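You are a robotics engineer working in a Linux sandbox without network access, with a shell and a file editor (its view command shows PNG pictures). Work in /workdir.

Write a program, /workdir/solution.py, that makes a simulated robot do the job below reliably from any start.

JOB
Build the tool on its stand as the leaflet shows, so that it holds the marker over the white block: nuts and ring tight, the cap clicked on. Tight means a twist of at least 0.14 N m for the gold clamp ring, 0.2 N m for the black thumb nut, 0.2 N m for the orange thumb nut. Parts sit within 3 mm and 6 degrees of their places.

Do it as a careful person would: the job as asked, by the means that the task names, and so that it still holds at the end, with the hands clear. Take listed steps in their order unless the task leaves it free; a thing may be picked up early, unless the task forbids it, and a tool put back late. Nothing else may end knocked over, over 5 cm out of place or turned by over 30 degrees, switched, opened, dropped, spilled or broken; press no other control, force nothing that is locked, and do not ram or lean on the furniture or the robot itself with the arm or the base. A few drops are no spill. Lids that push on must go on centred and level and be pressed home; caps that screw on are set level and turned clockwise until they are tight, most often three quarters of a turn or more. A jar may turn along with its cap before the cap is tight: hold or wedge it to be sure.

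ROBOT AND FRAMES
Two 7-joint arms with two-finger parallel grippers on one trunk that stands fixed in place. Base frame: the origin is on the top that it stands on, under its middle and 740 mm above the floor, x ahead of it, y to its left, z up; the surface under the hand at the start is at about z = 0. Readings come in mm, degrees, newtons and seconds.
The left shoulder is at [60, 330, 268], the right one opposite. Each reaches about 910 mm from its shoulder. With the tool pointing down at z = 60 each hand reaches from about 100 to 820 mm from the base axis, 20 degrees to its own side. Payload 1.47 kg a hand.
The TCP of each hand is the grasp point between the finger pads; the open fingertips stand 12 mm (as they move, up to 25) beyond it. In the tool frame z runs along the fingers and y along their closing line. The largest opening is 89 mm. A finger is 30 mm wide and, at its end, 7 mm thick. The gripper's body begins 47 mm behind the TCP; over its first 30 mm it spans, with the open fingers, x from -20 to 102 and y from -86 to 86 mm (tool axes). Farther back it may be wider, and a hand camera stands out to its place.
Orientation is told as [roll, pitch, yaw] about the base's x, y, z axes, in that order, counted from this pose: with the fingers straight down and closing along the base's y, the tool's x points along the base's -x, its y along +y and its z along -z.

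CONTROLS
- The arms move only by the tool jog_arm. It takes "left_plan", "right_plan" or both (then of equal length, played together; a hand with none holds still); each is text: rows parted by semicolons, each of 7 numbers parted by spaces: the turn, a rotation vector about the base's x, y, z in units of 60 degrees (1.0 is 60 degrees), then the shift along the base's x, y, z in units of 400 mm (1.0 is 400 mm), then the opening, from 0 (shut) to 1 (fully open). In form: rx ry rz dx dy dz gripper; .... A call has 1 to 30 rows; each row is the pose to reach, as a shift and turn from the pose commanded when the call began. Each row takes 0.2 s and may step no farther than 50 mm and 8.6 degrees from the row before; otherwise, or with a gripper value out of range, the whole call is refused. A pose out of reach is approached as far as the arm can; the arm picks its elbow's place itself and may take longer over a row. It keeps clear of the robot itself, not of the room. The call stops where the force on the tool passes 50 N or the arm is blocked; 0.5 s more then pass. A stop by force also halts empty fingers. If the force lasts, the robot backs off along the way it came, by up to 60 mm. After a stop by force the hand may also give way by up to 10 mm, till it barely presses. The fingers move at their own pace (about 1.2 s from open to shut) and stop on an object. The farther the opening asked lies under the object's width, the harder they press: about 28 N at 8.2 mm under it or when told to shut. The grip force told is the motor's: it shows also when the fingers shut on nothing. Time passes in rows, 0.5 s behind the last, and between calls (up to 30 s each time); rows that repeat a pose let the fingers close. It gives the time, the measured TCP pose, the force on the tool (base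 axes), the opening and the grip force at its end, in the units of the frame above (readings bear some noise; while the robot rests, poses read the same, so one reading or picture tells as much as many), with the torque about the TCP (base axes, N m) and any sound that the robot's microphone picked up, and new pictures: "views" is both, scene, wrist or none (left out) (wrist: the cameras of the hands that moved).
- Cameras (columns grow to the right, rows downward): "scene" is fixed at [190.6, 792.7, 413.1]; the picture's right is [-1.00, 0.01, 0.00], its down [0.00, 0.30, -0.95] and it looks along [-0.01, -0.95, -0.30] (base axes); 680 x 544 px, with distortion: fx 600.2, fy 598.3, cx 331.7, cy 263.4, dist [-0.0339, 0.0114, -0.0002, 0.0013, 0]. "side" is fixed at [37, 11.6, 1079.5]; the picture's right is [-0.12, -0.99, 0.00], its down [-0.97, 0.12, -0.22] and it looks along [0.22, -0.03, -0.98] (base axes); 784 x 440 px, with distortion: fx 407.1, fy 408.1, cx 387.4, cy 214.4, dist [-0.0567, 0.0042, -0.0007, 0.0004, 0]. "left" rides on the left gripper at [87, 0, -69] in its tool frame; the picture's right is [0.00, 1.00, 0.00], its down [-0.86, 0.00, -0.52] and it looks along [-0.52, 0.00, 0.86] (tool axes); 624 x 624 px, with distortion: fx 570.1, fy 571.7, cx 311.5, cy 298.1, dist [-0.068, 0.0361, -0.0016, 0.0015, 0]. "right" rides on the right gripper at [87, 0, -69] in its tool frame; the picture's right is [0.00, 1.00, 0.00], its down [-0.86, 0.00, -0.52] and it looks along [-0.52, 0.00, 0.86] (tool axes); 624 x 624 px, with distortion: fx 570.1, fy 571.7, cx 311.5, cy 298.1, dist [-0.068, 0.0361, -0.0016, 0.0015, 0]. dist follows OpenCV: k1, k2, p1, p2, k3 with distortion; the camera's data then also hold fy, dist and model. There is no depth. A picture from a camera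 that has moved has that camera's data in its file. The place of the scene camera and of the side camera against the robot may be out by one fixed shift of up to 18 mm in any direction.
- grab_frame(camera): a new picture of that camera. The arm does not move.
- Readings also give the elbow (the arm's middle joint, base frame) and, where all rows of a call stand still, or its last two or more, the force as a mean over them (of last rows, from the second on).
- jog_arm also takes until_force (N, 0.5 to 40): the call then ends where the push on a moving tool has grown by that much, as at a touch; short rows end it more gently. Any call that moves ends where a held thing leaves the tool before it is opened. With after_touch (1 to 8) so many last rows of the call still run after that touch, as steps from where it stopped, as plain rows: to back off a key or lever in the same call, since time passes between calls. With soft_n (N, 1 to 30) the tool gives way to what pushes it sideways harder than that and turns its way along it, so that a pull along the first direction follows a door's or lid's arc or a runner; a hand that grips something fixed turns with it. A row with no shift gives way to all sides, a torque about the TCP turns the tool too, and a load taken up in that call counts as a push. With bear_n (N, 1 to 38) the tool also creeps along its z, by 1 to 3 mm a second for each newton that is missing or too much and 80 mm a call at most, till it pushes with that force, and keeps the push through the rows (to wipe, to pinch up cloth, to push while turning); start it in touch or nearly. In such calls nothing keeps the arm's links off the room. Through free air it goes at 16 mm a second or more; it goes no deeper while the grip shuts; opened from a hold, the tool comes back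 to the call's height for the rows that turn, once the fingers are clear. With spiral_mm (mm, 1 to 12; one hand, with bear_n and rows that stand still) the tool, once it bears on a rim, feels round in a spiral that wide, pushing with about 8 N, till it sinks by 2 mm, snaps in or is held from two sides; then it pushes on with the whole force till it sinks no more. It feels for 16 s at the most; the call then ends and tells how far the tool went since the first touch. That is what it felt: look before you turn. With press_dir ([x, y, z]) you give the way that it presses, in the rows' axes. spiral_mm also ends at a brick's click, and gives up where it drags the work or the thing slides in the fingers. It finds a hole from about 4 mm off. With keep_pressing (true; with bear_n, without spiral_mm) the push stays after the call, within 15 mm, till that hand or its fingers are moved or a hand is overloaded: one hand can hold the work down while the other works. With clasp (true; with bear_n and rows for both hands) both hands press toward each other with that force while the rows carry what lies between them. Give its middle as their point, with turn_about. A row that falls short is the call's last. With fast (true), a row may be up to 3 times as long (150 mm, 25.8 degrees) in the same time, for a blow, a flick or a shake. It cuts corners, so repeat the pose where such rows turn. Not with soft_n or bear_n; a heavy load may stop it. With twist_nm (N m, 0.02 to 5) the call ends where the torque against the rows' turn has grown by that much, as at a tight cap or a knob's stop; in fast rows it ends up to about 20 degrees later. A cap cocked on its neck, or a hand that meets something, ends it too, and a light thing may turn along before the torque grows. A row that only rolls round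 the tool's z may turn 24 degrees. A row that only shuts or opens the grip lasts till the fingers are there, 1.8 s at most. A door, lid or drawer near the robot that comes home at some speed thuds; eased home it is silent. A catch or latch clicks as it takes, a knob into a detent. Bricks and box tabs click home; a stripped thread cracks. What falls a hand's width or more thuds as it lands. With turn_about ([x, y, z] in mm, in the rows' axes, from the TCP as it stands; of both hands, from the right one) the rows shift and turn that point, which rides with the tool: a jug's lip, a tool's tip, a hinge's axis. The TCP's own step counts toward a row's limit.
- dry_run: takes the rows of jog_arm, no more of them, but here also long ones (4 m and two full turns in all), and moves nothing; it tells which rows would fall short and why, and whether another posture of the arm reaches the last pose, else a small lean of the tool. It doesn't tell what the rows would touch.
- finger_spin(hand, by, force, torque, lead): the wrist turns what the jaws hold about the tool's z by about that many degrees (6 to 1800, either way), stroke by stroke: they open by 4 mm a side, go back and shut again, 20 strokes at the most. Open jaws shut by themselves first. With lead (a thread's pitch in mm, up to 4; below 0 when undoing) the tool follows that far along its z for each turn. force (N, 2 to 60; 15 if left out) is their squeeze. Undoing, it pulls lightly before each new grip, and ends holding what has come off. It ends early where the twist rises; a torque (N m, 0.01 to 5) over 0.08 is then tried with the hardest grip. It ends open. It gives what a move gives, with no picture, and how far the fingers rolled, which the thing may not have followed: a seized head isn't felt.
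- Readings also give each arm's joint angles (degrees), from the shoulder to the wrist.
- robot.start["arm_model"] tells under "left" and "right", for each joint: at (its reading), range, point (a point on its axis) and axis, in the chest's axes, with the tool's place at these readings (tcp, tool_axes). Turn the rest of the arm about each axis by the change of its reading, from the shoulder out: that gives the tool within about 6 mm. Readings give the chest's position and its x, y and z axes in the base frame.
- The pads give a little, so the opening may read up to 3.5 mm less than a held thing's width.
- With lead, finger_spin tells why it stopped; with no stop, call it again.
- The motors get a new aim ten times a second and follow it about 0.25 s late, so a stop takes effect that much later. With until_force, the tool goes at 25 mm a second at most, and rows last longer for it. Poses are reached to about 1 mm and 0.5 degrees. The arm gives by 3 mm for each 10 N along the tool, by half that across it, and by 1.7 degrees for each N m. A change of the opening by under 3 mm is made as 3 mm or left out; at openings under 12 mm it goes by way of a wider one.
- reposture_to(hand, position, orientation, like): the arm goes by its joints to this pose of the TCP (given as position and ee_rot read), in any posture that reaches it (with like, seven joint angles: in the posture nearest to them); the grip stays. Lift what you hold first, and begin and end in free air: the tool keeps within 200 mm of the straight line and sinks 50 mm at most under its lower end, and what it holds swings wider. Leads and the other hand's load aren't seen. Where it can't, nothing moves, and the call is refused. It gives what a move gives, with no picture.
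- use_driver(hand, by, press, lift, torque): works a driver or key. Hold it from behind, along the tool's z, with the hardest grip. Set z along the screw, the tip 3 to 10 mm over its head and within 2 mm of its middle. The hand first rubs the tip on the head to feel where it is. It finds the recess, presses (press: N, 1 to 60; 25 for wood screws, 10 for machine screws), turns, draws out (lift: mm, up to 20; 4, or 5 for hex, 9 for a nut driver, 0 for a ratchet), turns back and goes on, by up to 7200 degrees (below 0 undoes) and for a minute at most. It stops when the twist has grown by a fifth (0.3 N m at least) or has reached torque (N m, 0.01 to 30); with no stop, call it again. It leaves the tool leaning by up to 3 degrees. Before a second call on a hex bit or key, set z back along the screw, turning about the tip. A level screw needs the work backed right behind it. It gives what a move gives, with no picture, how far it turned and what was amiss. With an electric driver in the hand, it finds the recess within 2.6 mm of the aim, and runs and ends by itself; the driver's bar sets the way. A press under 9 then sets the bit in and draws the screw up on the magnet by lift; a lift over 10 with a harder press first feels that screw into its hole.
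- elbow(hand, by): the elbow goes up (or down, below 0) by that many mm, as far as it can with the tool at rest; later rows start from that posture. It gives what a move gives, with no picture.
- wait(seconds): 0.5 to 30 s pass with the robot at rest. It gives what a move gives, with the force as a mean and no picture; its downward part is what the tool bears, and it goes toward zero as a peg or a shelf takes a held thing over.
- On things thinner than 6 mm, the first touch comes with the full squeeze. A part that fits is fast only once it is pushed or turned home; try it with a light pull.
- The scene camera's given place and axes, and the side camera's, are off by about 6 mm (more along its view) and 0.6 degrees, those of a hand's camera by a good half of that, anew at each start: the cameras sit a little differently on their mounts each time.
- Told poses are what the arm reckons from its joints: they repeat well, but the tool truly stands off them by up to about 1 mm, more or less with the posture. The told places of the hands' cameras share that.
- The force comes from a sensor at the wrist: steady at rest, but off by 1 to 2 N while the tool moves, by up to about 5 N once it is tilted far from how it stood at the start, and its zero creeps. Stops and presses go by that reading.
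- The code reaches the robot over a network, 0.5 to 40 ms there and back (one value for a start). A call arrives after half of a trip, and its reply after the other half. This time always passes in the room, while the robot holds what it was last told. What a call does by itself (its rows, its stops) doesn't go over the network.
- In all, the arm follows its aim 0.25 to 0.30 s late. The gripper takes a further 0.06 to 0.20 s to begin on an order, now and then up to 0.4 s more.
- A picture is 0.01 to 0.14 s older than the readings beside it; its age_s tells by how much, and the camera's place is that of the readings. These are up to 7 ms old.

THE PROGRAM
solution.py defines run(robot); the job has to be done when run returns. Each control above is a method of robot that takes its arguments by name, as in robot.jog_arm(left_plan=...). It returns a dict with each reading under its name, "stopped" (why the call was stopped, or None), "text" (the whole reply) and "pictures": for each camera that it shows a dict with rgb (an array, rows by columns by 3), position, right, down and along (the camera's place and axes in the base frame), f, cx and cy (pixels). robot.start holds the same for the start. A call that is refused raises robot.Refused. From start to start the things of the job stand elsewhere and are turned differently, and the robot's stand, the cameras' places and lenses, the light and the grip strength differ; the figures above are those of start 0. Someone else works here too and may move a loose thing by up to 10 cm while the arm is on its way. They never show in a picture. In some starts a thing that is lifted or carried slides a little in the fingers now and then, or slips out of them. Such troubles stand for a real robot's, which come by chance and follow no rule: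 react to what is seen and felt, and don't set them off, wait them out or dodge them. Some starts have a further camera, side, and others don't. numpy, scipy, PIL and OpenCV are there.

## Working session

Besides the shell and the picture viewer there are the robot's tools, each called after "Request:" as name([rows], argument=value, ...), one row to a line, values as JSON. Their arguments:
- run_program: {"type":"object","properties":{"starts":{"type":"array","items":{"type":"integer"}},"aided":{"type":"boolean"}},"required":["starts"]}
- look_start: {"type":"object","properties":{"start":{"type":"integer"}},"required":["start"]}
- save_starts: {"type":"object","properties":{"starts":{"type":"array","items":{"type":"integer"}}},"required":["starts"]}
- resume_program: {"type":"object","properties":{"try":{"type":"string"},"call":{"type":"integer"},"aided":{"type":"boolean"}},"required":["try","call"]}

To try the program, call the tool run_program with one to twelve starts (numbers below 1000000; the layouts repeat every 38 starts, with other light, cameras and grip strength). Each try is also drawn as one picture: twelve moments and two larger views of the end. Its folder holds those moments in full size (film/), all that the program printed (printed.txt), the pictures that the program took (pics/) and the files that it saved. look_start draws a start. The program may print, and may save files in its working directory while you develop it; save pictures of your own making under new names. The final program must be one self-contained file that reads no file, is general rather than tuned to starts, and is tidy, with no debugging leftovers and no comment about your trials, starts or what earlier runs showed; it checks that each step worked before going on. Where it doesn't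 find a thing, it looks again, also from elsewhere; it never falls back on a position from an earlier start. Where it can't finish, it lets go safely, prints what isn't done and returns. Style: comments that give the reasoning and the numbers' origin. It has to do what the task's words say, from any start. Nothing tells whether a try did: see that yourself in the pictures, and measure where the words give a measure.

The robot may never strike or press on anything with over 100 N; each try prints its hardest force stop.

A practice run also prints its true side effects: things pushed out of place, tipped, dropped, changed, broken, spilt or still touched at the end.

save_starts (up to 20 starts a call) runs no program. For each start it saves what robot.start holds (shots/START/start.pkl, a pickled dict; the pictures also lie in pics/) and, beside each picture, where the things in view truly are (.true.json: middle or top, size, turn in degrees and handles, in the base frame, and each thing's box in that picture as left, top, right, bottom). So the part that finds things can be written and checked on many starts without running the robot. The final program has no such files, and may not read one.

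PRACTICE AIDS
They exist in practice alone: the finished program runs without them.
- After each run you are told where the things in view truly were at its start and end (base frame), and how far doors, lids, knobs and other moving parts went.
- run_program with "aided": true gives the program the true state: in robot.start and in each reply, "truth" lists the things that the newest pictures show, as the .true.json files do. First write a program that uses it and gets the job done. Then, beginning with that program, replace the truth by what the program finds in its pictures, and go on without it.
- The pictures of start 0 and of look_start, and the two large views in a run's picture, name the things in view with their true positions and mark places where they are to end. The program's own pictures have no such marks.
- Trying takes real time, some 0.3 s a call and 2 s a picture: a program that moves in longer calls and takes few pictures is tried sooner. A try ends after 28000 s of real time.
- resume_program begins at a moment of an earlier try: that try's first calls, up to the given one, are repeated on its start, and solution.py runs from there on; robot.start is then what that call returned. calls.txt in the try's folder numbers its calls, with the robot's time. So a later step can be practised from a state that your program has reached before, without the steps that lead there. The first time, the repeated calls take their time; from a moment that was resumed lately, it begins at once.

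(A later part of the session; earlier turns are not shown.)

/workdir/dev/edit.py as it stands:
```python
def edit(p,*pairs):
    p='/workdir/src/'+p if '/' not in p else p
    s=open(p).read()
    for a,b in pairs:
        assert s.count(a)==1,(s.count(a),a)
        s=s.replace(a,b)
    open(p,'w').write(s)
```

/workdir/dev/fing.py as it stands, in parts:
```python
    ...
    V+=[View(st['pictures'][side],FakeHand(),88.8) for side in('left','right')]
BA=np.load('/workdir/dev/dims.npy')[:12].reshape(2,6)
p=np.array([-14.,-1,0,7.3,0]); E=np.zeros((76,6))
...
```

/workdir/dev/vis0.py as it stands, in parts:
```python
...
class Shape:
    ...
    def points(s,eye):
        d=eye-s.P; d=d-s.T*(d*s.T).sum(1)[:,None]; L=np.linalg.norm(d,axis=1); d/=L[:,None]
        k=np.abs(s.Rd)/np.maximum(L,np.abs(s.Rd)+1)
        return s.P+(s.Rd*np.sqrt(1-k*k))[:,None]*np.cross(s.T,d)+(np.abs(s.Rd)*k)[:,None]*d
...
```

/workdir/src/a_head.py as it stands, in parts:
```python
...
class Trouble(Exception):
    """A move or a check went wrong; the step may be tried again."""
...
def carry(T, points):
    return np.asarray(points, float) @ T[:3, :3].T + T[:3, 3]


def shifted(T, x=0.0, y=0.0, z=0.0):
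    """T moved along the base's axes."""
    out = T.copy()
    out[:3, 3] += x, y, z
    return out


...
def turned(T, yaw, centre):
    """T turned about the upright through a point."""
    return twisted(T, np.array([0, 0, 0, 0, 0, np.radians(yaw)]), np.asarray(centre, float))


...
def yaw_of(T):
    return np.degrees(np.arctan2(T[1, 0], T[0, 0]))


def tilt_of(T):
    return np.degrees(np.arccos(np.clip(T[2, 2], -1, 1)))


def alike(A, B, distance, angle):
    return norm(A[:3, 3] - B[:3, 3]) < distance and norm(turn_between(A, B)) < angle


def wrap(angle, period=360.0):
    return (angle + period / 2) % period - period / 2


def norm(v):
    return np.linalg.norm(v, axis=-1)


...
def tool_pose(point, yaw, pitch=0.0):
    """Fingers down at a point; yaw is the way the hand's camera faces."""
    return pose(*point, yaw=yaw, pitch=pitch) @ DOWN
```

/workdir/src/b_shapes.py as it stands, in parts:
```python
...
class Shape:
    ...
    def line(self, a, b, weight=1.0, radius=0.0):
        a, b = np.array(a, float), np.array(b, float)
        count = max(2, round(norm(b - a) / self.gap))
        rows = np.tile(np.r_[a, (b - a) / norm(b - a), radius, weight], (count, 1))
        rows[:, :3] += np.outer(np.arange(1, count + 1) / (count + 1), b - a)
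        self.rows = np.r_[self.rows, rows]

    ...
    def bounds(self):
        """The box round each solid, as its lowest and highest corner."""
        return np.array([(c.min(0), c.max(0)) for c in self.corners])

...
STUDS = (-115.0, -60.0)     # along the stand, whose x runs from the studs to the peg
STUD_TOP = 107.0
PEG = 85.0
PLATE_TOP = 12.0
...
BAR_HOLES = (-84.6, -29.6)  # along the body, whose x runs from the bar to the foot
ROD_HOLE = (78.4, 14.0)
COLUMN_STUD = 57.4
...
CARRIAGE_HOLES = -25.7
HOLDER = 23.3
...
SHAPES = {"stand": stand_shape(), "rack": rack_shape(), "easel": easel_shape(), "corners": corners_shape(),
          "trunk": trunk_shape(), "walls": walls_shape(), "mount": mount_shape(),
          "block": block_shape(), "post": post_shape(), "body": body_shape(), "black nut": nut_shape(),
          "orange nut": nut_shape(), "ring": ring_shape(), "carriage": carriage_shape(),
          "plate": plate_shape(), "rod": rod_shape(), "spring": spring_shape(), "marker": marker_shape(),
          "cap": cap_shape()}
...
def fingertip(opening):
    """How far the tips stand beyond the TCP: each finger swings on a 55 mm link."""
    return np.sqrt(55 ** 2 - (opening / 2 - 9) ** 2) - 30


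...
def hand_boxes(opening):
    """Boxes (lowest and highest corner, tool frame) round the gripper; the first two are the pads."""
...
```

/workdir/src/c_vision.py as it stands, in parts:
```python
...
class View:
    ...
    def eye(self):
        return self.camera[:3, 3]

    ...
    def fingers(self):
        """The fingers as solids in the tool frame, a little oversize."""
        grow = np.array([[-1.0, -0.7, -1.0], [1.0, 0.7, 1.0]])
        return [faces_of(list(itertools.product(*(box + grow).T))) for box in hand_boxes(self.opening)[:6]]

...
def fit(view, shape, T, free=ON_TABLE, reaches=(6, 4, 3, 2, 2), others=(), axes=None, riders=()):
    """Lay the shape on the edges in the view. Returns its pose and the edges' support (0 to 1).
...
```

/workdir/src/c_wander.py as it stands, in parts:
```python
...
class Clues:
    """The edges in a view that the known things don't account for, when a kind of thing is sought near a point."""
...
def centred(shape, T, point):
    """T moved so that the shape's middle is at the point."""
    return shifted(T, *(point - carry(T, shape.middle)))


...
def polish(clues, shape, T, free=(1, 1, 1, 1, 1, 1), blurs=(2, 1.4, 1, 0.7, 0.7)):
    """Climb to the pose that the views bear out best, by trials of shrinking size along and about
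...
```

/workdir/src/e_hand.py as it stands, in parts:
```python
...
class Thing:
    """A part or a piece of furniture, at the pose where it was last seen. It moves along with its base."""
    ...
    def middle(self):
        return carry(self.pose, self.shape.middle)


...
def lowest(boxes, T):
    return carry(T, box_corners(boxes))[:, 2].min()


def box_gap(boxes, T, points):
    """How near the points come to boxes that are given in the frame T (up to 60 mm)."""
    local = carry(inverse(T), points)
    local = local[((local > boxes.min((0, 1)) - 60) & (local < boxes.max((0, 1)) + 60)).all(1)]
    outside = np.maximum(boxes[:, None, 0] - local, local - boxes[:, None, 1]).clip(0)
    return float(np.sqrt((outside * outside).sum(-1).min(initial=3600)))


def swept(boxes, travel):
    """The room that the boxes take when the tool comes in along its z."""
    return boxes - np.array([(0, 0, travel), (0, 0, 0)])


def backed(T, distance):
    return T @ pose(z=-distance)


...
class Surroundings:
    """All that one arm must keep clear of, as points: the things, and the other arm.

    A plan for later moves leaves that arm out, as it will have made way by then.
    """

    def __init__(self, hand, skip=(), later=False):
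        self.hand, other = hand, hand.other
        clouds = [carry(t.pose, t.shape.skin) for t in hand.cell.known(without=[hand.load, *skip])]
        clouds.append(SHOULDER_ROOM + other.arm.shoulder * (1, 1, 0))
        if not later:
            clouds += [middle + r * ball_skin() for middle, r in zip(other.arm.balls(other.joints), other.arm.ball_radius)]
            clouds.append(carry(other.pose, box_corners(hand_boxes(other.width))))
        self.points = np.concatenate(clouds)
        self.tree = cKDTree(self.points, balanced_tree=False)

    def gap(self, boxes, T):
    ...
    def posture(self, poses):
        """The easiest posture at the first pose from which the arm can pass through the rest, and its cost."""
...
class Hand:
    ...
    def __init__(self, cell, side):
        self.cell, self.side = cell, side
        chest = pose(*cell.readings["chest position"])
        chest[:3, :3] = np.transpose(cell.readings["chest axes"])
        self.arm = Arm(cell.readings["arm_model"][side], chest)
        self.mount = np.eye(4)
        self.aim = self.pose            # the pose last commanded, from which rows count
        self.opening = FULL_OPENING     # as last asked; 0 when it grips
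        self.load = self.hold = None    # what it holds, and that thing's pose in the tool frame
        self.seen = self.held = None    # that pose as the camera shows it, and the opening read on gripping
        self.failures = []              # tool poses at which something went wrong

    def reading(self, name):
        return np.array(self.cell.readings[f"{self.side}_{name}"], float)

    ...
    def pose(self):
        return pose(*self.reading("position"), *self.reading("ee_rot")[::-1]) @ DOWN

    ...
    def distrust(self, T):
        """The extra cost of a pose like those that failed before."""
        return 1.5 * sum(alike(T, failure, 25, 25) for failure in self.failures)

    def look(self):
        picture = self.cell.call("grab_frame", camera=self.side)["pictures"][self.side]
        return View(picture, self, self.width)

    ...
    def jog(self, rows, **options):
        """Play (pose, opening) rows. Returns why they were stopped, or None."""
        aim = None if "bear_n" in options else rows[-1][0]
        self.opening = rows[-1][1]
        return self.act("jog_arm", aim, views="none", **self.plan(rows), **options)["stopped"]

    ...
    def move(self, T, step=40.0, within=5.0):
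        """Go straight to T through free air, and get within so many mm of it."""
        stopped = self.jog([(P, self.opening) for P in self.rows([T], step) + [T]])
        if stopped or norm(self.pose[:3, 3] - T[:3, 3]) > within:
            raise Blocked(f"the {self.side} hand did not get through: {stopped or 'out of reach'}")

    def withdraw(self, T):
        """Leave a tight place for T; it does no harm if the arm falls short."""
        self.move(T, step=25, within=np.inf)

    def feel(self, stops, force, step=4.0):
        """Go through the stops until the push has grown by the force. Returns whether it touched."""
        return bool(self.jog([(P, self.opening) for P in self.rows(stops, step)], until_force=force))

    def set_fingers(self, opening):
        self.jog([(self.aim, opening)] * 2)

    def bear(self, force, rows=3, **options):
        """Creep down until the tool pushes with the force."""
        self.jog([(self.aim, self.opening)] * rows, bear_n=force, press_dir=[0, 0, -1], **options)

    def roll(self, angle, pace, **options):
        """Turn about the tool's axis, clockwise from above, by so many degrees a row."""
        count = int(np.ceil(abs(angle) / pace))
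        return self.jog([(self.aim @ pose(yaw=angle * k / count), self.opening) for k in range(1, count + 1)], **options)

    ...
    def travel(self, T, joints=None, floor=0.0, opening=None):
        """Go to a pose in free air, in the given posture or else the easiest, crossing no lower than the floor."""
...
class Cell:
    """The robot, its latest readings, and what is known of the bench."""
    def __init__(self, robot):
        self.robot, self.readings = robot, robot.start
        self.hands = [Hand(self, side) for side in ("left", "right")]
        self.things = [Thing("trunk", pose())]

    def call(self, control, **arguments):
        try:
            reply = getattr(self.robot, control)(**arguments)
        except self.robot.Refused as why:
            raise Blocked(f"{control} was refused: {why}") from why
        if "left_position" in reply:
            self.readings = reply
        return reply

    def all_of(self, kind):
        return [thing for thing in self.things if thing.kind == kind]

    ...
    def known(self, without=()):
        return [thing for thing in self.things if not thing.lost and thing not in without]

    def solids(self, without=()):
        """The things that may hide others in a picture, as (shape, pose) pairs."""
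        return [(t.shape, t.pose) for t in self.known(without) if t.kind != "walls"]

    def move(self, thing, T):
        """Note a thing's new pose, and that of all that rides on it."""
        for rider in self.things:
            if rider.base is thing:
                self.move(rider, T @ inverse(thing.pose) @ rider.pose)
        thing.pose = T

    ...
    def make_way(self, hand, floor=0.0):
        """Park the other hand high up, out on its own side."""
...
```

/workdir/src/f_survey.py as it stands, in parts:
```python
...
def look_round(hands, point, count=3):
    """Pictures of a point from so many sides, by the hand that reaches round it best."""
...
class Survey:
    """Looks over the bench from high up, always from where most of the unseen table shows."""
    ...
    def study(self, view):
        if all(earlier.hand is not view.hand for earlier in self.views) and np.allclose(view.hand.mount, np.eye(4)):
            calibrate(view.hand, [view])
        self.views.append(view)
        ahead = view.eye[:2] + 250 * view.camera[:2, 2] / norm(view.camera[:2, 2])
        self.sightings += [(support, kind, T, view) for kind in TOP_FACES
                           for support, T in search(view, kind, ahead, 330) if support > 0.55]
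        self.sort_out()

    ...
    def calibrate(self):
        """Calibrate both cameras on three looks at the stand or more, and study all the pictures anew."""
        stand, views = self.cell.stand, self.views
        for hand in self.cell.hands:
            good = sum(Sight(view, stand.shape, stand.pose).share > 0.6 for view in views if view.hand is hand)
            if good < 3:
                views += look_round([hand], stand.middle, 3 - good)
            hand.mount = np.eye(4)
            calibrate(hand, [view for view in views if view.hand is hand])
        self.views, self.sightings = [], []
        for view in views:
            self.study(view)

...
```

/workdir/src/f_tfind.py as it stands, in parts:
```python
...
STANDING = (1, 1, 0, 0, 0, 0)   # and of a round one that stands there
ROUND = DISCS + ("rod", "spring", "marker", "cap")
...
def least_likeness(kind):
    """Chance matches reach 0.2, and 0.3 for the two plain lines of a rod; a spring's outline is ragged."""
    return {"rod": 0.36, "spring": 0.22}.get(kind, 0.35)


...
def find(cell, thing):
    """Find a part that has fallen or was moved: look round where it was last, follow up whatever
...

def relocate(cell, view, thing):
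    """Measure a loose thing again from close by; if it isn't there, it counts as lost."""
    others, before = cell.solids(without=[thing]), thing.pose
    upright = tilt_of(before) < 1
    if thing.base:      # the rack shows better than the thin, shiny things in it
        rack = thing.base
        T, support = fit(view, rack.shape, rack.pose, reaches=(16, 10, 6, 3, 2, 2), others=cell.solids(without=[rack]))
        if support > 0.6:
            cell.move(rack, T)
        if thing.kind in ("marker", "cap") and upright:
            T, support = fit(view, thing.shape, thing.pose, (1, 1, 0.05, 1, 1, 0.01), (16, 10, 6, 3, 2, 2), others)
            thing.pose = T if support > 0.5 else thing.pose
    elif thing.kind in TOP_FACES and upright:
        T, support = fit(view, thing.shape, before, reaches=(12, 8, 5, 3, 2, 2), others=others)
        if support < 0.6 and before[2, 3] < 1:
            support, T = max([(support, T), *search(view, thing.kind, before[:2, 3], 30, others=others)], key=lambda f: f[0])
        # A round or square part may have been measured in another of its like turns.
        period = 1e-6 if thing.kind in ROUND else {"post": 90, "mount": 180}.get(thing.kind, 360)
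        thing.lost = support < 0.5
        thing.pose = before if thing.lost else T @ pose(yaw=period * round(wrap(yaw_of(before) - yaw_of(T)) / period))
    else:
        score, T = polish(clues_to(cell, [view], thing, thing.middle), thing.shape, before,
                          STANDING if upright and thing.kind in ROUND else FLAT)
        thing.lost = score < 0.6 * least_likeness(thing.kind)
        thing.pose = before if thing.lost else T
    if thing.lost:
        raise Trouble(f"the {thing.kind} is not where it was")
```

```bash
cd /workdir && cat > /tmp/p4.py <<'EOF'
import sys; sys.path.insert(0,'/workdir/dev')
from edit import edit
edit('f_survey.py',
('''        if all(earlier.hand is not view.hand for earlier in self.views) and np.allclose(view.hand.mount, np.eye(4)):
''','''        if np.allclose(view.hand.mount, np.eye(4)):
'''),
('''            hand.mount = np.eye(4)
''',''))
edit('f_tfind.py',
('''def relocate(cell, view, thing):
    """Measure a loose thing again from close by; if it isn't there, it counts as lost."""''',
'''def relocate(cell, view, thing, least):
    """Measure a loose thing again from close by. With less support than the least, it counts as lost."""'''),
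('''        thing.lost = support < 0.5
''','''        thing.lost = support < least
'''),
('''        thing.lost = score < 0.6 * least_likeness(thing.kind)
''','''        thing.lost = score < least * least_likeness(thing.kind)
'''))
edit('e_hand.py',
('''    A plan for later moves leaves that arm out, as it will have made way by then.
    """

    def __init__(self, hand, skip=(), later=False):
        self.hand, other = hand, hand.other
''','''    A plan for later moves leaves that arm out, as it will have made way by then. For a part
    that lies on something, that top is the floor, and what is lower doesn't count.
    """

    def __init__(self, hand, skip=(), later=False, floor=0.0):
        self.hand, self.floor, other = hand, floor, hand.other
'''),
('''        self.points = np.concatenate(clouds)
        self.tree = cKDTree(self.points, balanced_tree=False)
''','''        points = np.concatenate(clouds)
        self.points, self.tree = points[points[:, 2] > floor + 1], cKDTree(points, balanced_tree=False)
'''),
('''        self.failures = []              # tool poses at which something went wrong
''','''        self.pick = None                # how and where it was taken
        self.way_out = None             # in a tight place: the direction out, and how far along it the free air begins
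        self.failures = []              # tool poses at which something went wrong
'''),
('''    def withdraw(self, T):
        """Leave a tight place for T; it does no harm if the arm falls short."""
        self.move(T, step=25, within=np.inf)
''','''    def enter(self, outward):
        """Note the way out, before going from here into a tight place."""
        self.way_out = np.array(outward), np.dot(outward, self.aim[:3, 3])

    def leave(self, farther=0.0):
        """Go back out; it does no harm if the arm falls a little short."""
        outward, level = self.way_out
        self.move(shifted(self.aim, *outward * max(level + farther - outward @ self.aim[:3, 3], 0)), 25, np.inf)
        self.way_out = None
'''),
('''        self.things = [Thing("trunk", pose())]
''','''        self.things = [Thing("trunk", pose())]
        self.sounds = []
'''),
('''        if "left_position" in reply:
            self.readings = reply
        return reply
''','''        self.readings = reply if "left_position" in reply else self.readings
        self.sounds.append(str(reply.get("heard", "")))
        return reply
'''))
EOF
python /tmp/p4.py; grep -h "heard" runs/0*/log.txt | cut -c1-20,120-260 | sort | uniq -c | sort -rn | head -5; cat > src/g_plan.py <<'EOF'


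# ---------------------------------------------------------------- choosing grips

# The plain ways to hold a standing part: where along it, the fingertips' height over its
# base, the hand's yaws in its frame, and its width between the pads.
Grip = collections.namedtuple("Grip", "x tips yaws width")
ACROSS, SQUARE, ANY = (0, 180), (0, 90, 180, 270), tuple(range(0, 360, 15))
GRIPS = {"mount": [Grip(0, 2.5, ANY, 55.6)],
         "block": [Grip(x, 12, ACROSS, 54) for x in (0, -14, 14)],
         "post": [Grip(0, 48, SQUARE, 24.9)],
         "body": [Grip(18, 22, (0,), 17.7)],            # the strut, over the middle of its mass
         "black nut": [Grip(0, 7, (0,), 25.8)],
         "orange nut": [Grip(0, 6, (0,), 25.8)],
         "ring": [Grip(0, 6, (0,), 27.5)],
         "carriage": [Grip(-21, 18, ACROSS, 47.7)],     # high, so that the palm stays over the rods and the stud
         "plate": [Grip(0, 3, ACROSS, 48), Grip(0, 3, (90, 270), 44)],
         "rod": [Grip(x, 70, (0,), 6) for x in (-7, 7)],            # off the pads' middle, to clear the column
         "spring": [Grip(x, 18, (0,), 10.4) for x in (-6, 6)],
         "marker": [Grip(0, 72, (0,), 12.2)],
         "cap": [Grip(0, 24, ACROSS, 15.4)]}            # beside its clip
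# A part that has fallen over is pinched at a slant, somewhere on this stretch of its axis.
WAISTS = {"post": (0, 75), "rod": (3, 92), "spring": (0, 34), "marker": (42, 97), "cap": (0, 47),
          "black nut": (5, 14.3), "orange nut": (5, 14.3), "ring": (0.5, 14.5)}

APPROACH = 115.0    # from this far back the camera has the part near the middle of its picture
RELEASE = 8.0       # the fingers let go by 4 mm a side
VIEW_GAP = 40.0     # with this much air under it, a held part doesn't hide its place from the camera
EASY = 5.5          # a plan that costs more has a joint near its end or a finger close to something
RELAY = 4.0         # the cost of putting a part down and taking it up anew

# A way to take a part. start is the part's pose, hold its pose in the tool frame, and pitch the tool's
# slant against its axis (above 0 the camera rises). With grazing, the fingertips go down to the floor.
Pick = collections.namedtuple("Pick", "cost start hold width pitch grazing hand opening", defaults=(False, None, None))


def hold_of(grip, yaw, pitch=0.0):
    """The part's pose in the tool frame. A leaning pad keeps its low corner at the fingertips' height, near the part's middle."""
    tips = tool_pose((grip.x, 0, grip.tips + 15.5 * abs(np.sin(np.radians(pitch)))), yaw, pitch)
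    return inverse(tips @ pose(x=6 * np.sign(pitch), z=-fingertip(grip.width)))


def floor_under(shape, T):
    return max(carry(T, shape.skin)[:, 2].min(), 0)


def plain_grips(kind, start, pitches):
    """Groups of picks; those of a group differ only in the side from which a round part is taken."""
    for (rank, grip), pitch in itertools.product(enumerate(GRIPS[kind]), pitches):
        for yaw in grip.yaws:
            yield [Pick(0.2 * rank + abs(pitch) / 10 + (kind == "cap" and spin != 0), start @ pose(yaw=spin),
                        hold_of(grip, yaw, pitch), grip.width, pitch) for spin in (ANY if kind in ROUND else (0,))]


def pinches(kind, start, pitches):
    """Groups of picks across a fallen part's axis, with the tool at most 62 degrees off the upright.

    The pads reach 12 mm past the axis, or 5, or down to 1 mm over the floor. The longer the
    stretch of the axis between them (the bite), the less the part can swivel.
    """
    width, (low, high), floor = GRIPS[kind][0].width, WAISTS[kind], floor_under(SHAPES[kind], start)
    pads, tip, axis = hand_boxes(width)[:2], fingertip(width), np.outer(np.arange(low, high, 0.5), (0, 0, 1))
    ends = [start, start @ pose(z=low + high, pitch=180)] if kind in EITHER_END else [start]
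    starts = [end @ pose(yaw=spin) for end in ends for spin in range(0, 360, 90 if kind == "post" else 30)]
    for pitch, share in itertools.product(pitches, (0.5,) if kind in DISCS else (0.2, 0.5, 0.8)):
        slant, group = tool_pose((0, 0, low + share * (high - low)), 0, pitch), []
        for at in starts:
            _, askew, upward = (at @ slant)[2, :3]
            for deepest in (12, 5) if upward < -0.47 and abs(askew) < 0.6 else ():
                options = []
                for x in (0, -5, 5, -10, 10):
                    T = at @ slant @ pose(x=x, z=-tip)
                    room = (lowest(pads, T) - floor - 1) / -upward
                    hold = inverse(backed(T, -min(room, deepest))) @ at
                    across, _, along = carry(hold, axis).T
                    bite = ((np.abs(across) < 14.5) & (along < tip - 1) & (along > tip - 40)).sum() / 2
                    cost = (4 * (1 + upward) + 2 * abs(askew) + (20 - min(bite, 20)) / 10 + abs(share - 0.5)
                            + abs(x) / 50 + (deepest < 12))
                    options += [Pick(cost, at, hold, width, pitch, room < deepest)] * bool(bite >= 4.5)
                group += sorted(options, key=lambda pick: pick.cost)[:1]
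        yield group


def crowding(gap):
    """The cost of passing this close to something; 3 mm is what the errors of sight and arm may take."""
    return np.inf if gap < 1.5 else 4 * (1 - min(gap, 20) / 20) ** 2 + 6 * (gap < 3)


def room_cost(around, shape, start, hold, opening):
    """The cost of the tight places when the tool comes in along its z to a part, and leaves with it."""
    T, boxes = start @ inverse(hold), hand_boxes(opening)
    if (lowest(boxes[:2], T) < around.floor + 0.5 or lowest(boxes[4:], T) < around.floor + 4
            or box_gap(swept(boxes, APPROACH), inverse(hold), shape.skin) < 2):
        return np.inf
    return crowding(min(around.gap(swept(boxes, APPROACH), T), around.gap(shape.bounds, backed(T, 0.7 * APPROACH) @ hold)))


def way_in(around, T):
    """The cost and the posture for coming in to a tool pose along its z."""
    return around.posture([backed(T, APPROACH), T])


def picks(hand, thing, start, seating):
    """The best pick of each group that this hand can make, cheapest first.

    For seating the part at once, a screw must be held along its axis, and the camera must stay high enough
    to see the place. What stands in the rack has to be drawn out along its axis.
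    """
    kind = thing.kind
    if tilt_of(start) < 25:
        groups = plain_grips(kind, start, (0,) if seating or start is thing.pose and thing.base else (0, -15, 15, -30, 30, -45, 45))
    elif kind in WAISTS and not (seating and kind in DISCS):
        groups = pinches(kind, start, range(-15, 91, 15) if seating else range(-165, 181, 15))
    else:
        return []
    around = Surroundings(hand, [thing], later=True, floor=floor_under(thing.shape, start))
    found, strains = [], {}
    for group in groups:
        best = Pick(np.inf, None, None, None, None)
        for pick, (spare, penalty) in itertools.product(sorted(group, key=lambda pick: pick.cost), ((16, 0), (9, 1))):
            T = pick.start @ inverse(pick.hold)
            way, cost = T[:3, :3].round(3).tobytes(), pick.cost + penalty + hand.distrust(T)
            if cost + strains.get(way, 0) < best.cost:
                cost += room_cost(around, thing.shape, pick.start, pick.hold, pick.width + spare)
                if cost < best.cost and way not in strains:
                    strains[way] = way_in(around, T)[0]
                if cost + strains.get(way, 0) < best.cost:
                    best = pick._replace(cost=cost + strains[way], hand=hand, opening=pick.width + spare)
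        found += [best] * bool(best.hand)
    return sorted(found, key=lambda pick: pick.cost)


def best_seat(around, step, hold, opening):
    """The cheapest of the step's yaws for a part held like this, as (cost, yaw, posture above the place)."""
    options, boxes = [(np.inf, None, None)], hand_boxes(opening)
    for yaw in step.yaws:
        seat = step.seat(yaw)
        T = shifted(seat, z=step.fall) @ inverse(hold)
        stops = [T] + [turned(T, swing, seat[:3, 3]) for swing in ((30, -30) if step.torque else ())]
        gap = min(lowest(boxes, T), *(around.gap(boxes, P) for P in stops + [shifted(T, z=step.entry / 2)]))
        # A place is known closely, so less room will do. The leaflet has the cap's clip at yaw 0.
        cost = crowding(gap + 2) / 2 + around.hand.distrust(T) + (step.kind == "cap") * abs(wrap(yaw)) / 90
        if gap > 1 and cost < min(option[0] for option in options):
            strain, joints = around.posture([shifted(T, z=step.entry + VIEW_GAP)] + stops)
            options.append((cost + strain, yaw, joints))
    return min(options, key=lambda option: option[0])


def free_spot(pick, thing, will_do):
    """A pose on the table in which this pick can leave the part, and which will do for going on; or None.

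    Upright is best; a disc rights itself from 15 degrees. Else the part is laid on its side.
    """
    hand, shape, kind = pick.hand, thing.shape, thing.kind
    around = Surroundings(hand, [thing], later=True)
    x0, y0 = hand.cell.stand.pose[:2, 3]
    spots = np.array([(x, y) for x in np.arange(180, x0 + 240, 20) for y in y0 + np.arange(-420, 421, 20)])
    room = cKDTree(around.points[around.points[:, 2] < 220, :2]).query(spots)[0] - shape.radius
    # Best is a spot with room round it, near the stand, and about 420 mm from this shoulder.
    cost = room.clip(max=90) / -25 + norm(spots - (x0, y0)) / 300 + np.abs(norm(spots - hand.arm.shoulder[:2]) - 420) / 150
    chosen = []
    for spot in spots[room > 10][np.argsort(cost[room > 10])]:
        if len(chosen) < 8 and all(norm(spot - other) > 70 for other in chosen):
            chosen.append(spot)
    for tilt in [0] * (kind not in ("rod", "marker")) + [-15, 15] * (kind in DISCS) + [-90, 90] * (kind in WAISTS):
        rest = centred(shape, pose(pitch=tilt), np.zeros(3))
        rest = shifted(rest, z=-carry(rest, shape.skin)[:, 2].min())
        fall = max(1 - lowest(hand_boxes(pick.opening)[:2], rest @ inverse(pick.hold)), 0)
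        if abs(pick.pitch + tilt) > 62 or fall > (6 if tilt or kind in DISCS else 1):
            continue
        for spot in chosen:
            options = []
            for T in (pose(*spot, 0, yaw) @ rest for yaw in range(0, 360, 30)):
                cost = room_cost(around, shape, shifted(T, z=fall), pick.hold, pick.opening)
                options.append((cost + way_in(around, T @ inverse(pick.hold))[0] if cost < EASY else cost, T))
            for cost, T in sorted(options, key=lambda option: option[0])[:3]:
                if cost < EASY and will_do(come_to_rest(shape, T)):
                    return T
    return None


def come_to_rest(shape, T):
    """The pose of a part that is let go on the table a little off the upright."""
    return pose(*(carry(T, shape.middle)[:2] - shape.middle[:2]), 0, yaw_of(T)) if 1 < tilt_of(T) < 25 and not shape.middle[:2].any() else T


def plan(cell, step, starts, relays=2):
    """The best way to begin a step with one of the (thing, pose) starts, as (cost, thing, pick, spot).

    With a spot, the part is first moved there: away from its neighbours, to the other hand, or to turn it over.
    """
    best = np.inf, None, None, None
    for (thing, start), hand in itertools.product(starts, cell.hands):
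        around = Surroundings(hand, [thing], later=True)
        for pick in picks(hand, thing, start, seating=True):
            cost = pick.cost + abs(pick.pitch) / 60
            if cost < best[0]:
                cost += best_seat(around, step, pick.hold, pick.width + RELEASE)[0]
                best = min(best, (cost, thing, pick, None), key=lambda option: option[0])
    if best[0] < EASY or not relays:
        return best
    options = sorted(((thing, pick) for (thing, start), hand in itertools.product(starts, cell.hands)
                      for pick in picks(hand, thing, start, seating=False)), key=lambda option: option[1].cost)
    for further in range(relays):
        for thing, pick in options[:24]:
            cost = pick.cost + RELAY * (further + 1)
            if cost < best[0]:
                spot = free_spot(pick, thing, lambda T: plan(cell, step, [(thing, T)], further)[0] < 2 * EASY * (further + 1))
                if spot is not None:
                    return cost, thing, pick, spot
    return best
EOF
cat > src/h_job.py <<'EOF'


# ---------------------------------------------------------------- taking a part and putting it down

SHINY = ("rod", "spring")       # their glints mislead a close fit
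CLOSE = (10, 6, 4, 3, 2, 2)     # reaches for a fit from close by
UP = (0.0, 0.0, 1.0)


def measure_hold(hand, view):
    """Follow the load's sliding in the fingers. The model's own errors drop out, as only the change counts.

    One picture hardly tells down from aside, and a part slides the way that it is pulled; so
    down is tried first, and any other way must fit clearly better.
    """
    thing = hand.load
    if hand.seen is not None:
        T, support = max((fit(view, thing.shape, shifted(view.tool @ hand.seen, z=-slide), (0.1, 0.1, 3, 0.3, 0.3, 0.3))
                          for slide in (0, 3, 6)), key=lambda f: f[1])
        free, free_support = fit(view, thing.shape, T, (1.5, 0.5, 0.1, 0.3, 1, 1), CLOSE, axes=view.tool)
        if max(support, free_support) > 0.35:
            seen = inverse(view.tool) @ (free if free_support > support + 0.05 else T)
            hand.hold, hand.seen = seen @ inverse(hand.seen) @ hand.hold, seen
    thing.pose = view.tool @ hand.hold


def come_in(pick, thing):
    """Bring the open fingers round a part. It is measured from afar, and again with the fingertips just over it."""
    hand, cell = pick.hand, pick.hand.cell
    T = pick.start @ inverse(pick.hold)
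    hand.travel(backed(T, APPROACH), way_in(Surroundings(hand, [thing], later=True), T)[1], opening=pick.opening)
    hand.enter(-T[:3, 2])
    just_over = fingertip(pick.opening) - carry(pick.hold, thing.shape.skin)[:, 2].min() + 6
    for least in (0.5, 0.3)[:1 if thing.base else 2]:
        relocate(cell, hand.look(), thing, least)
        if not alike(thing.pose, pick.start, 10, 10):
            raise Trouble(f"the {thing.kind} has moved")
        T = thing.pose @ inverse(pick.hold)
        hand.move(backed(T, just_over))
    if hand.feel([shifted(T, z=3 * pick.grazing)], 8):
        raise Trouble(f"the fingers met something on the way to the {thing.kind}")
    if pick.grazing:
        # The floor is felt, as a millimetre matters here. The fingertips come forward as they shut.
        touched = hand.feel([shifted(T, z=-4)], 3, step=0.7)
        hand.move(shifted(hand.aim, z=0.7 + max(fingertip(pick.width) - fingertip(pick.opening), 0)) if touched else T)
        thing.pose = shifted(thing.pose, z=hand.pose[2, 3] - T[2, 3])


def take(pick, thing):
    hand = pick.hand
    hand.cell.make_way(hand)
    hand.pick, thing.pose = pick, pick.start
    come_in(pick, thing)
    hand.set_fingers(0)
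    if not -4.5 < hand.width - pick.width < 3:
        thing.lost = True
        raise Trouble(f"the fingers closed to {hand.width:.0f} mm on the {thing.kind}")
    # The pads have centred the part and turned it square, and it still rests where it did.
    hand.pick = pick._replace(start=thing.pose)
    hand.load, hand.held, hand.hold, hand.seen = thing, hand.width, inverse(hand.pose) @ thing.pose, None
    hand.hold[1, 3] = pick.hold[1, 3]
    if thing.kind not in SHINY:
        view = hand.look()
        lean = 0.01 if min(tilt_of(thing.pose) % 90, -tilt_of(thing.pose) % 90) < 0.1 and not thing.base else 2
        T, support = fit(view, thing.shape, view.tool @ hand.hold, (1, 1, 0.01, lean, lean, 1), CLOSE)
        hand.hold = inverse(view.tool) @ T if support > 0.4 else hand.hold
        T, support = fit(view, thing.shape, view.tool @ hand.hold, (1.5, 0.5, 0.1, 0.3, 1, 1), axes=view.tool)
        hand.seen = inverse(view.tool) @ T if support > 0.4 else None
    hand.leave()


def let_go(hand, opening, farther=0.0):
    hand.load = None
    hand.set_fingers(opening)
    hand.leave(farther)


def set_down(hand, spot):
    """Leave the load at a pose, on the table or where it was taken; a touch tells when it is down."""
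    thing = hand.load
    T = shifted(spot @ inverse(hand.hold), z=max(1 - lowest(hand_boxes(hand.width)[:2], spot @ inverse(hand.hold)), 0))
    hand.travel(backed(T, APPROACH), way_in(Surroundings(hand, later=True), T)[1])
    hand.enter(-T[:3, 2])
    before = hand.hold
    measure_hold(hand, hand.look())
    T = T @ before @ inverse(hand.hold)
    over = shifted(T, z=6)
    hand.move(backed(over, 40))
    if not hand.feel([over], 6):
        hand.feel([shifted(T, z=-5)], 3, step=1)
    thing.pose = come_to_rest(thing.shape, shifted(spot, *(hand.pose @ hand.hold - spot)[:2, 3]))
    thing.lost = hand.pose[2, 3] > T[2, 3] + 8
    let_go(hand, hand.pick.opening)


def fetch(cell, step):
    """Get a part for the step into a hand that can seat it. Returns that hand."""
    for _ in range(4):
        _, thing, pick, spot = plan(cell, step, [(t, t.pose) for t in cell.all_of(step.kind) if not t.placed])
        if pick is None:
            break
        pick.hand.failures.append(pick.start @ inverse(pick.hold))      # in case this comes to nothing
        take(pick, thing)
        if spot is None:
            return pick.hand
        thing.base = None
        set_down(pick.hand, spot)
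        if thing.lost:
            find(cell, thing)
    raise Trouble(f"no way to take the {step.kind}")


# ---------------------------------------------------------------- working at the stand

def measure_work(cell, view, part):
    """Measure the stand with all that is on it, which takes out the arm's own error in this posture.

    Heights are better known than seen. The part that matters next has some play of its
    own, so it is then measured by itself.
    """
    stand, work = cell.stand, [t for t in cell.known() if t.placed]
    cell.move(stand, fit(view, stand.shape, stand.pose, (1.5, 1.5, 0.01, 0.01, 0.01, 0.3), (8, 5, 3, 2),
                         cell.solids(without=[stand] + work), riders=[(t.shape, t.pose) for t in work if t.kind != "spring"])[0])
    if part is not stand:
        cell.move(part, fit(view, part.shape, part.pose, (0.5, 0.5, 0.01, 0.05, 0.05, 0.01 if part.kind in ROUND else 0.5),
                            (8, 5, 3, 2), cell.solids(without=[part]))[0])


def go_over(hands, step, holds, opening):
    """Bring the best of the hands over the step's place, and look. Returns the hand, its hold, the yaw and the view."""
    options = [(*best_seat(Surroundings(hand, [step.thing], later=True), step, hold, opening), hand, hold)
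               for hand in hands for hold in holds]
    # A hand that is parked has a long way to come.
    _, yaw, joints, hand, hold = min(options, key=lambda o: o[0] + norm(o[3].pose[:2, 3] - step.seat(0)[:2, 3]) / 250)
    if yaw is None:
        raise Trouble(f"no room for a hand at the place of the {step.kind}")
    T = shifted(step.seat(yaw), z=step.fall) @ inverse(hold)
    step.tried = hand, T
    hand.cell.make_way(hand)
    hand.travel(shifted(T, z=step.entry + VIEW_GAP), joints, opening=None if hand.load else opening)
    hand.enter(UP)
    return hand, hold, yaw, hand.look()


def height_over(hand, seat):
    return (inverse(seat) @ hand.pose @ hand.hold)[2, 3]


def lower(hand, step, seat):
    """Slide the load down its guide until it rests. Where it catches on a rim, feel round for the hole;
    where it sticks on the way, let the guide draw the hand into line."""
    def at(height):
        return seat @ pose(z=height) @ inverse(hand.hold)

    rest = step.rest + step.fall
    hand.move(at(step.entry + 10))
    for attempt in range(5):
        # A stop comes 0.3 s late, so the rows are short wherever a touch is likely.
        heights = np.arange(rest - (0 if step.fall else 5), height_over(hand, seat) - 1, 1.25)[::-1]
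        heights = [h for h in heights if min(abs(h - mark) for mark in (*step.rims, rest)) <= 5]
        if heights:
            hand.feel([at(h) for h in heights], 6, step=40)
        # A rod or spring may have slid unseen in the fingers.
        if height_over(hand, seat) < rest + (7 if step.kind in SHINY else 2.5):
            return
        height = height_over(hand, seat)
        measure_hold(hand, hand.look())
        if any(abs(height - rim) < 5 for rim in step.rims):
            hand.bear(10, 2, spiral_mm=4 + attempt)
        else:
            hand.bear(10, 4, soft_n=2)
        seat = shifted(seat, *(hand.pose @ hand.hold - seat)[:2, 3])
    raise Trouble(f"the {step.kind} does not go in")


def swing(hand, T, thing):
    """Room to roll the hand about an upright tool pose: the turn to the start of a stroke, and the stroke (degrees)."""
    around, boxes = Surroundings(hand, [thing]), swept(hand_boxes(GRIPS[thing.kind][0].width + RELEASE), 10)
    least, ends = min(around.gap(boxes, T) - 0.5, 4), []
    for way in (-5, 5):
        turn = 0
        while (abs(turn) < 180 and abs(hand.joints[6] - turn - way) < 168
               and around.gap(boxes, turned(T, turn + way, T[:3, 3])) >= least):
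            turn += way
        ends.append(turn)
    stroke = min(ends[1] - ends[0], 180)
    if stroke < 20:
        raise Trouble(f"no room to turn the {thing.kind}")
    return np.clip(stroke / 2, ends[0] + stroke, ends[1]), stroke


def regrip(hand, angle, width, T):
    """Open, roll back by the angle to the tool pose T, and grip again."""
    count = int(np.ceil(abs(angle) / 23))
    rows = [hand.aim] + [hand.aim @ pose(yaw=-angle * k / count) for k in range(1, count + 1)] + [T]
    hand.jog([(P, width + RELEASE) for P in rows] + [(T, 0)])


def start_thread(hand, step, seat):
    """Set a nut on its thread and turn it under a light push, until a pull no longer lifts it."""
    begin, stroke = swing(hand, seat @ inverse(hand.hold), hand.load)
    seat = turned(seat, begin, seat[:3, 3])
    lower(hand, step, seat)
    for attempt in range(5):
        hand.roll(stroke, 12, bear_n=5)
        # The first 3 mm only take the push off; the next 3 pull with about 5 N.
        level = hand.pose[2, 3]
        hand.jog([(shifted(hand.aim, z=1.5 * k), 0) for k in (1, 2, 3, 4, 4)])
        holds = hand.pose[2, 3] < level + 1.3
        hand.jog([(shifted(hand.aim, z=-3), 0)] * 2)
        if holds:
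            step.turned = stroke
            return
        if attempt % 2:
            hand.bear(8, 2, spiral_mm=3)
        regrip(hand, stroke, hand.held, hand.aim @ pose(yaw=-stroke))
    raise Trouble(f"the {step.kind} does not take its thread")


def install(hand, step):
    """Put the load on its place and let go."""
    cell, thing, base = hand.cell, hand.load, step.base.thing
    opening = hand.pick.width + RELEASE
    _, _, yaw, view = go_over([hand], step, [hand.hold], opening)
    measure_hold(hand, view)
    measure_work(cell, view, base)
    (start_thread if step.torque else lower)(hand, step, step.seat(yaw))
    thing.pose, thing.base, thing.placed = step.seat(0 if thing.kind in ROUND else yaw), base, True
    step.thing = thing
    let_go(hand, opening, 20)


def reach(cell, step, holds, opening, part=None):
    """Bring an empty hand over a part that is on its place. Returns the hand and the tool pose for the hold."""
    hand, hold, yaw, view = go_over(cell.hands, step, holds, opening)
    measure_work(cell, view, part or step.base.thing)
    return hand, step.thing.pose @ pose(yaw=yaw) @ inverse(hold)


def enclose(hand, T):
    """Go down to T with open fingers."""
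    hand.move(shifted(T, z=25))
    if hand.feel([T], 8):
        raise Trouble("the fingers met something at the stand")


def tighten(cell, step):
    """Run a nut down stroke by stroke; once it is snug, go on by 3 degrees at a time and read the twist at rest.

    The threads advance 1 mm a turn. The twist is taken to 1.6 times what is asked, or to 1.25 times if the pads slip.
    """
    thing, grip = step.thing, GRIPS[step.kind][0]
    hand, T = reach(cell, step, [hold_of(grip, 0)], grip.width + RELEASE)
    begin, stroke = swing(hand, T, thing)
    T = turned(T, begin, T[:3, 3])
    enclose(hand, shifted(T, z=max(step.rest - step.turned / 360, 0)))
    zero, first, snug = hand.reading("torque")[2], hand.joints[6], False
    while step.turned < 360 * (step.rest + 4):
        regrip(hand, hand.joints[6] - first, grip.width, shifted(T, z=max(step.rest - step.turned / 360, 0)))
        if abs(hand.width - grip.width) > 4:
            step.undo()
            raise Trouble(f"the {step.kind} is not on its thread")
        if snug:
            twists = [0]
            while twists[-1] < 1.6 * step.torque and 3 * len(twists) <= min(stroke, 60):
                hand.roll(3, 1.5)
                twists.append(hand.reading("torque")[2] - zero)
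            if twists[-1] >= 1.6 * step.torque or min(twists[-4:]) >= 1.25 * step.torque:
                let_go(hand, grip.width + RELEASE, 20)
                return
            snug = twists[-1] > 0.06
        else:       # fast while it surely has 2 mm left to go
            snug = hand.roll(stroke, 24 if step.turned + stroke < 360 * (step.rest - 2) else 8, twist_nm=0.1)
        step.turned += hand.joints[6] - first
    step.turned = 360 * step.rest
    raise Trouble(f"the {step.kind} does not get tight")


def press_home(cell, step):
    """Press on a slender part's top with shut fingers; the height at which it stops tells that it is in.

    The cap is pressed harder and harder until it is heard to snap on.
    """
    top = step.thing.shape.bounds[:, 1, 2].max()
    hand, T = reach(cell, step, [inverse(tool_pose((0, 0, top + fingertip(0)), 0))], 0)
    if not hand.feel([shifted(T, z=12)], 5, step=5):
        hand.feel([shifted(T, z=-6)], 4, step=1)
    for force in step.presses if -5 < hand.pose[2, 3] - T[2, 3] < 15 else ():
        if not any("snap" in sound for sound in cell.sounds[step.begun:]):
            hand.bear(force, 8)
    height = hand.pose[2, 3] - T[2, 3]
    hand.leave()
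    if abs(height) > 3:
        step.undo()
        raise Trouble(f"the top of the {step.kind} is {height:.0f} mm off")
    if step.kind == "cap" and not any("snap" in sound for sound in cell.sounds[step.begun:]):
        raise Trouble("the cap has not clicked")


def sits(cell, step, view):
    """Whether a picture shows the part on its place."""
    thing = step.thing
    measure_work(cell, view, step.base.thing)
    if step.kind == "spring":
        return polish([Clues(view, [], "spring", thing.middle)], thing.shape, thing.pose, STANDING, (1, 0.7))[0] > 0.15
    T, support = fit(view, thing.shape, thing.pose, (0.5, 0.5, 3, 2, 2, 2), CLOSE, cell.solids(without=[thing]))
    return support > 0.45 and norm(carry(T, thing.shape.middle) - thing.middle) < 3


def check(cell, step):
    """Look at the part from where the hand is; if that leaves a doubt, from three more sides."""
    hand = step.tried[0]
    if not (sits(cell, step, hand.look()) or any(sits(cell, step, view) for view in look_round([hand], step.thing.middle))):
        step.undo()
        raise Trouble(f"the {step.kind} does not show on its place")


def true_up(cell, step, handle, holds, width):
    """Tightening drags the step's part round within its play, which takes the marker aside by up to 3 mm.
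    Grip it by the handle and shift it back, with some slack for the give of the arm."""
    slack, aside = 3.0 if handle is step else 0.7, cell.stand.pose[:3, 1]
    for _ in range(4):
        hand, T = reach(cell, handle, holds, width + RELEASE, step.thing)
        true = step.true_pose()
        marker = carry(inverse(true) @ cell.stand.pose, (MARKER_AT, 0, 0))
        error = (carry(true, marker) - carry(step.thing.pose, marker)) @ aside
        if abs(error) < 0.9:
            break
        enclose(hand, T)
        hand.set_fingers(0)
        # The body's column is 0.6 as far from the studs as the marker is.
        shift = error * (0.6 if handle is step else 1) + np.sign(error) * slack
        hand.jog([(P, 0) for P in hand.rows([shifted(hand.aim, *shift * aside)], 1)])
        let_go(hand, width + RELEASE)
    if hand.way_out:
        hand.leave()
EOF
cat > src/i_run.py <<'EOF'


# ---------------------------------------------------------------- the job

class Step:
    """One part's place: a point and some yaws in the frame of the part that an earlier step has put on.

    rims are the heights over the seat at which the part may catch on its way down. It is let go
    at the height rest, from where it is screwed or pressed home; or it falls the last bit.
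    """

    def __init__(self, kind, base, place, yaws, rims, rest=0.0, fall=0.0, torque=0.0, presses=()):
        self.kind, self.base, self.place, self.yaws, self.rims = kind, base, place, yaws, rims
        self.rest, self.fall, self.torque, self.presses = rest, fall, torque, presses
        self.entry = max(rims)
        self.thing = None       # the part, once it is on
        self.tried = None       # the hand and its pose at the last try
        self.turned = 0.0       # how far a nut has been run down
        self.begun = 0          # how many replies had come before this step
        self.truing = None      # what true_up is to do after it

    def seat(self, yaw):
        return self.base.thing.pose @ pose(*self.place, yaw)

    def true_pose(self):
        """The place if no part had any play."""
        return self.base.true_pose() @ pose(*self.place) if self.base else self.thing.pose

    def undo(self):
        """The part is not on its place after all."""
        self.thing.placed, self.thing.lost, self.thing.base, self.thing = False, True, None, None


BODY_AT = STUDS[0] - BAR_HOLES[0]
CARRIAGE_AT = ROD_HOLE[0] - CARRIAGE_HOLES
MARKER_AT = BODY_AT + CARRIAGE_AT + HOLDER


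def leaflet(stand):
    """The steps in the leaflet's order. The heights follow from the parts' sizes and the depths of their holes."""
    base = Step("stand", None, None, None, [0])
    base.thing = stand
    body = Step("body", base, (BODY_AT, 0, PLATE_TOP + 75), (0,), [20])
    nuts = [Step("black nut", base, (x, 0, 100.8), ANY, [6.2], rest=6.2, torque=0.2) for x in STUDS]
    carriage = Step("carriage", body, (CARRIAGE_AT, 0, 23.8), (0,), [75])
    marker = Step("marker", carriage, (HOLDER, 0, -29), ANY, [65, 28], presses=[6])
    ring = Step("ring", carriage, (HOLDER, 0, 30), ANY, [63], rest=2.5, torque=0.14)
    nuts[1].truing = body, body, [inverse(tool_pose((COLUMN_STUD, 0, 94), yaw)) for yaw in ACROSS], 24
    ring.truing = carriage, ring, [hold_of(GRIPS["ring"][0], 0)], GRIPS["ring"][0].width
    rod_places = [(ROD_HOLE[0], side * ROD_HOLE[1]) for side in (-1, 1)]
    return [Step("mount", base, (PEG, 0, PLATE_TOP), ACROSS, [6]),
            Step("block", base, (PEG, 0, PLATE_TOP + 24.3), (0,), [9.5]),
            *(Step("post", base, (x, 0, PLATE_TOP), SQUARE, [STUD_TOP - PLATE_TOP]) for x in STUDS),
            body,
            *nuts,
            *(Step("rod", body, (*place, 4), ANY, [20], presses=[8]) for place in rod_places),
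            carriage,
            *(Step("spring", body, (*place, 53.5), ANY, [45], fall=10) for place in rod_places),
            Step("plate", body, (COLUMN_STUD + 11, 0, 88.8), (0,), [19.2, 10]),
            Step("orange nut", body, (COLUMN_STUD, 0, 100.7), ANY, [6.6], rest=6.6, torque=0.2),
            marker,
            ring,
            Step("cap", marker, (0, 0, 99.5), ANY, [22.5], rest=4, presses=[20, 27, 34])]


def recover(cell):
    """After trouble: get out of any tight place, and put a load back where it was taken."""
    for hand in cell.hands:
        for _ in range(3):
            try:
                if hand.way_out and hand.load:
                    hand.leave()
                elif hand.way_out:
                    let_go(hand, max(hand.opening, hand.width + RELEASE * (hand.opening == 0)))
                if hand.load:
                    set_down(hand, hand.pick.start)
                break
            except Trouble as why:
                print(why)


def do_step(cell, step):
    """Put a part on and make it fast. A part may slip or be moved at any time, so the step gets ten tries."""
    step.begun = len(cell.sounds)
    for _ in range(10):
        for thing in cell.things:
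            if thing.lost:
                find(cell, thing)
        step.tried = None
        try:
            if not step.thing:
                install(fetch(cell, step), step)
            if step.torque:
                tighten(cell, step)
            if step.presses:
                press_home(cell, step)
            else:
                check(cell, step)
            if step.truing:
                true_up(cell, *step.truing)
            return
        except Trouble as why:
            print(why)
            if step.tried and "slipped" not in str(why):
                step.tried[0].failures.append(step.tried[1])
            recover(cell)
    raise Trouble(f"the {step.kind} could not be put on")


def run(robot):
    cell, left = Cell(robot), None
    try:
        Survey(cell).run()
        left = leaflet(cell.stand)
        while left:
            do_step(cell, left[0])
            left.pop(0)
        print("The tool is built.")
    except Trouble as why:
        print(f"Giving up, as {why}. Not done:", ", ".join(step.kind for step in left) if left else "all")
    for hand in cell.hands:
        try:
            cell.make_way(hand)
        except Trouble as why:
            print(why)
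EOF
python - <<'EOF'
import sys; sys.path.insert(0,'/workdir/dev')
from lib import *
print('ok', [ (k,SHAPES[k].middle.round(2), SHAPES[k].bounds[:,1,2].max()) for k in ('rod','cap','marker','black nut','ring','post')])
EOF
```

```text
      1   #99 t213/288 jog reard: thud
      1   #98 t212/305 jog lrd: thud
      1   #96 t210/286 jog ld: thud
      1   #90 t189/267 jog rd: thud
      1   #82 t190/267 jog r heard: thud
ok [('rod', array([ 0. ,  0. , 47.5]), np.float64(93.0)), ('cap', array([ 0.  ,  0.  , 23.75]), np.float64(47.5)), ('marker', array([ 0. ,  0. , 60.5]), np.float64(121.0)), ('black nut', array([0.  , 0.  , 7.15]), np.float64(14.3)), ('ring', array([0.  , 0.  , 7.25]), np.float64(14.0)), ('post', array([ 0. ,  0. , 37.5]), np.float64(75.0))]
```

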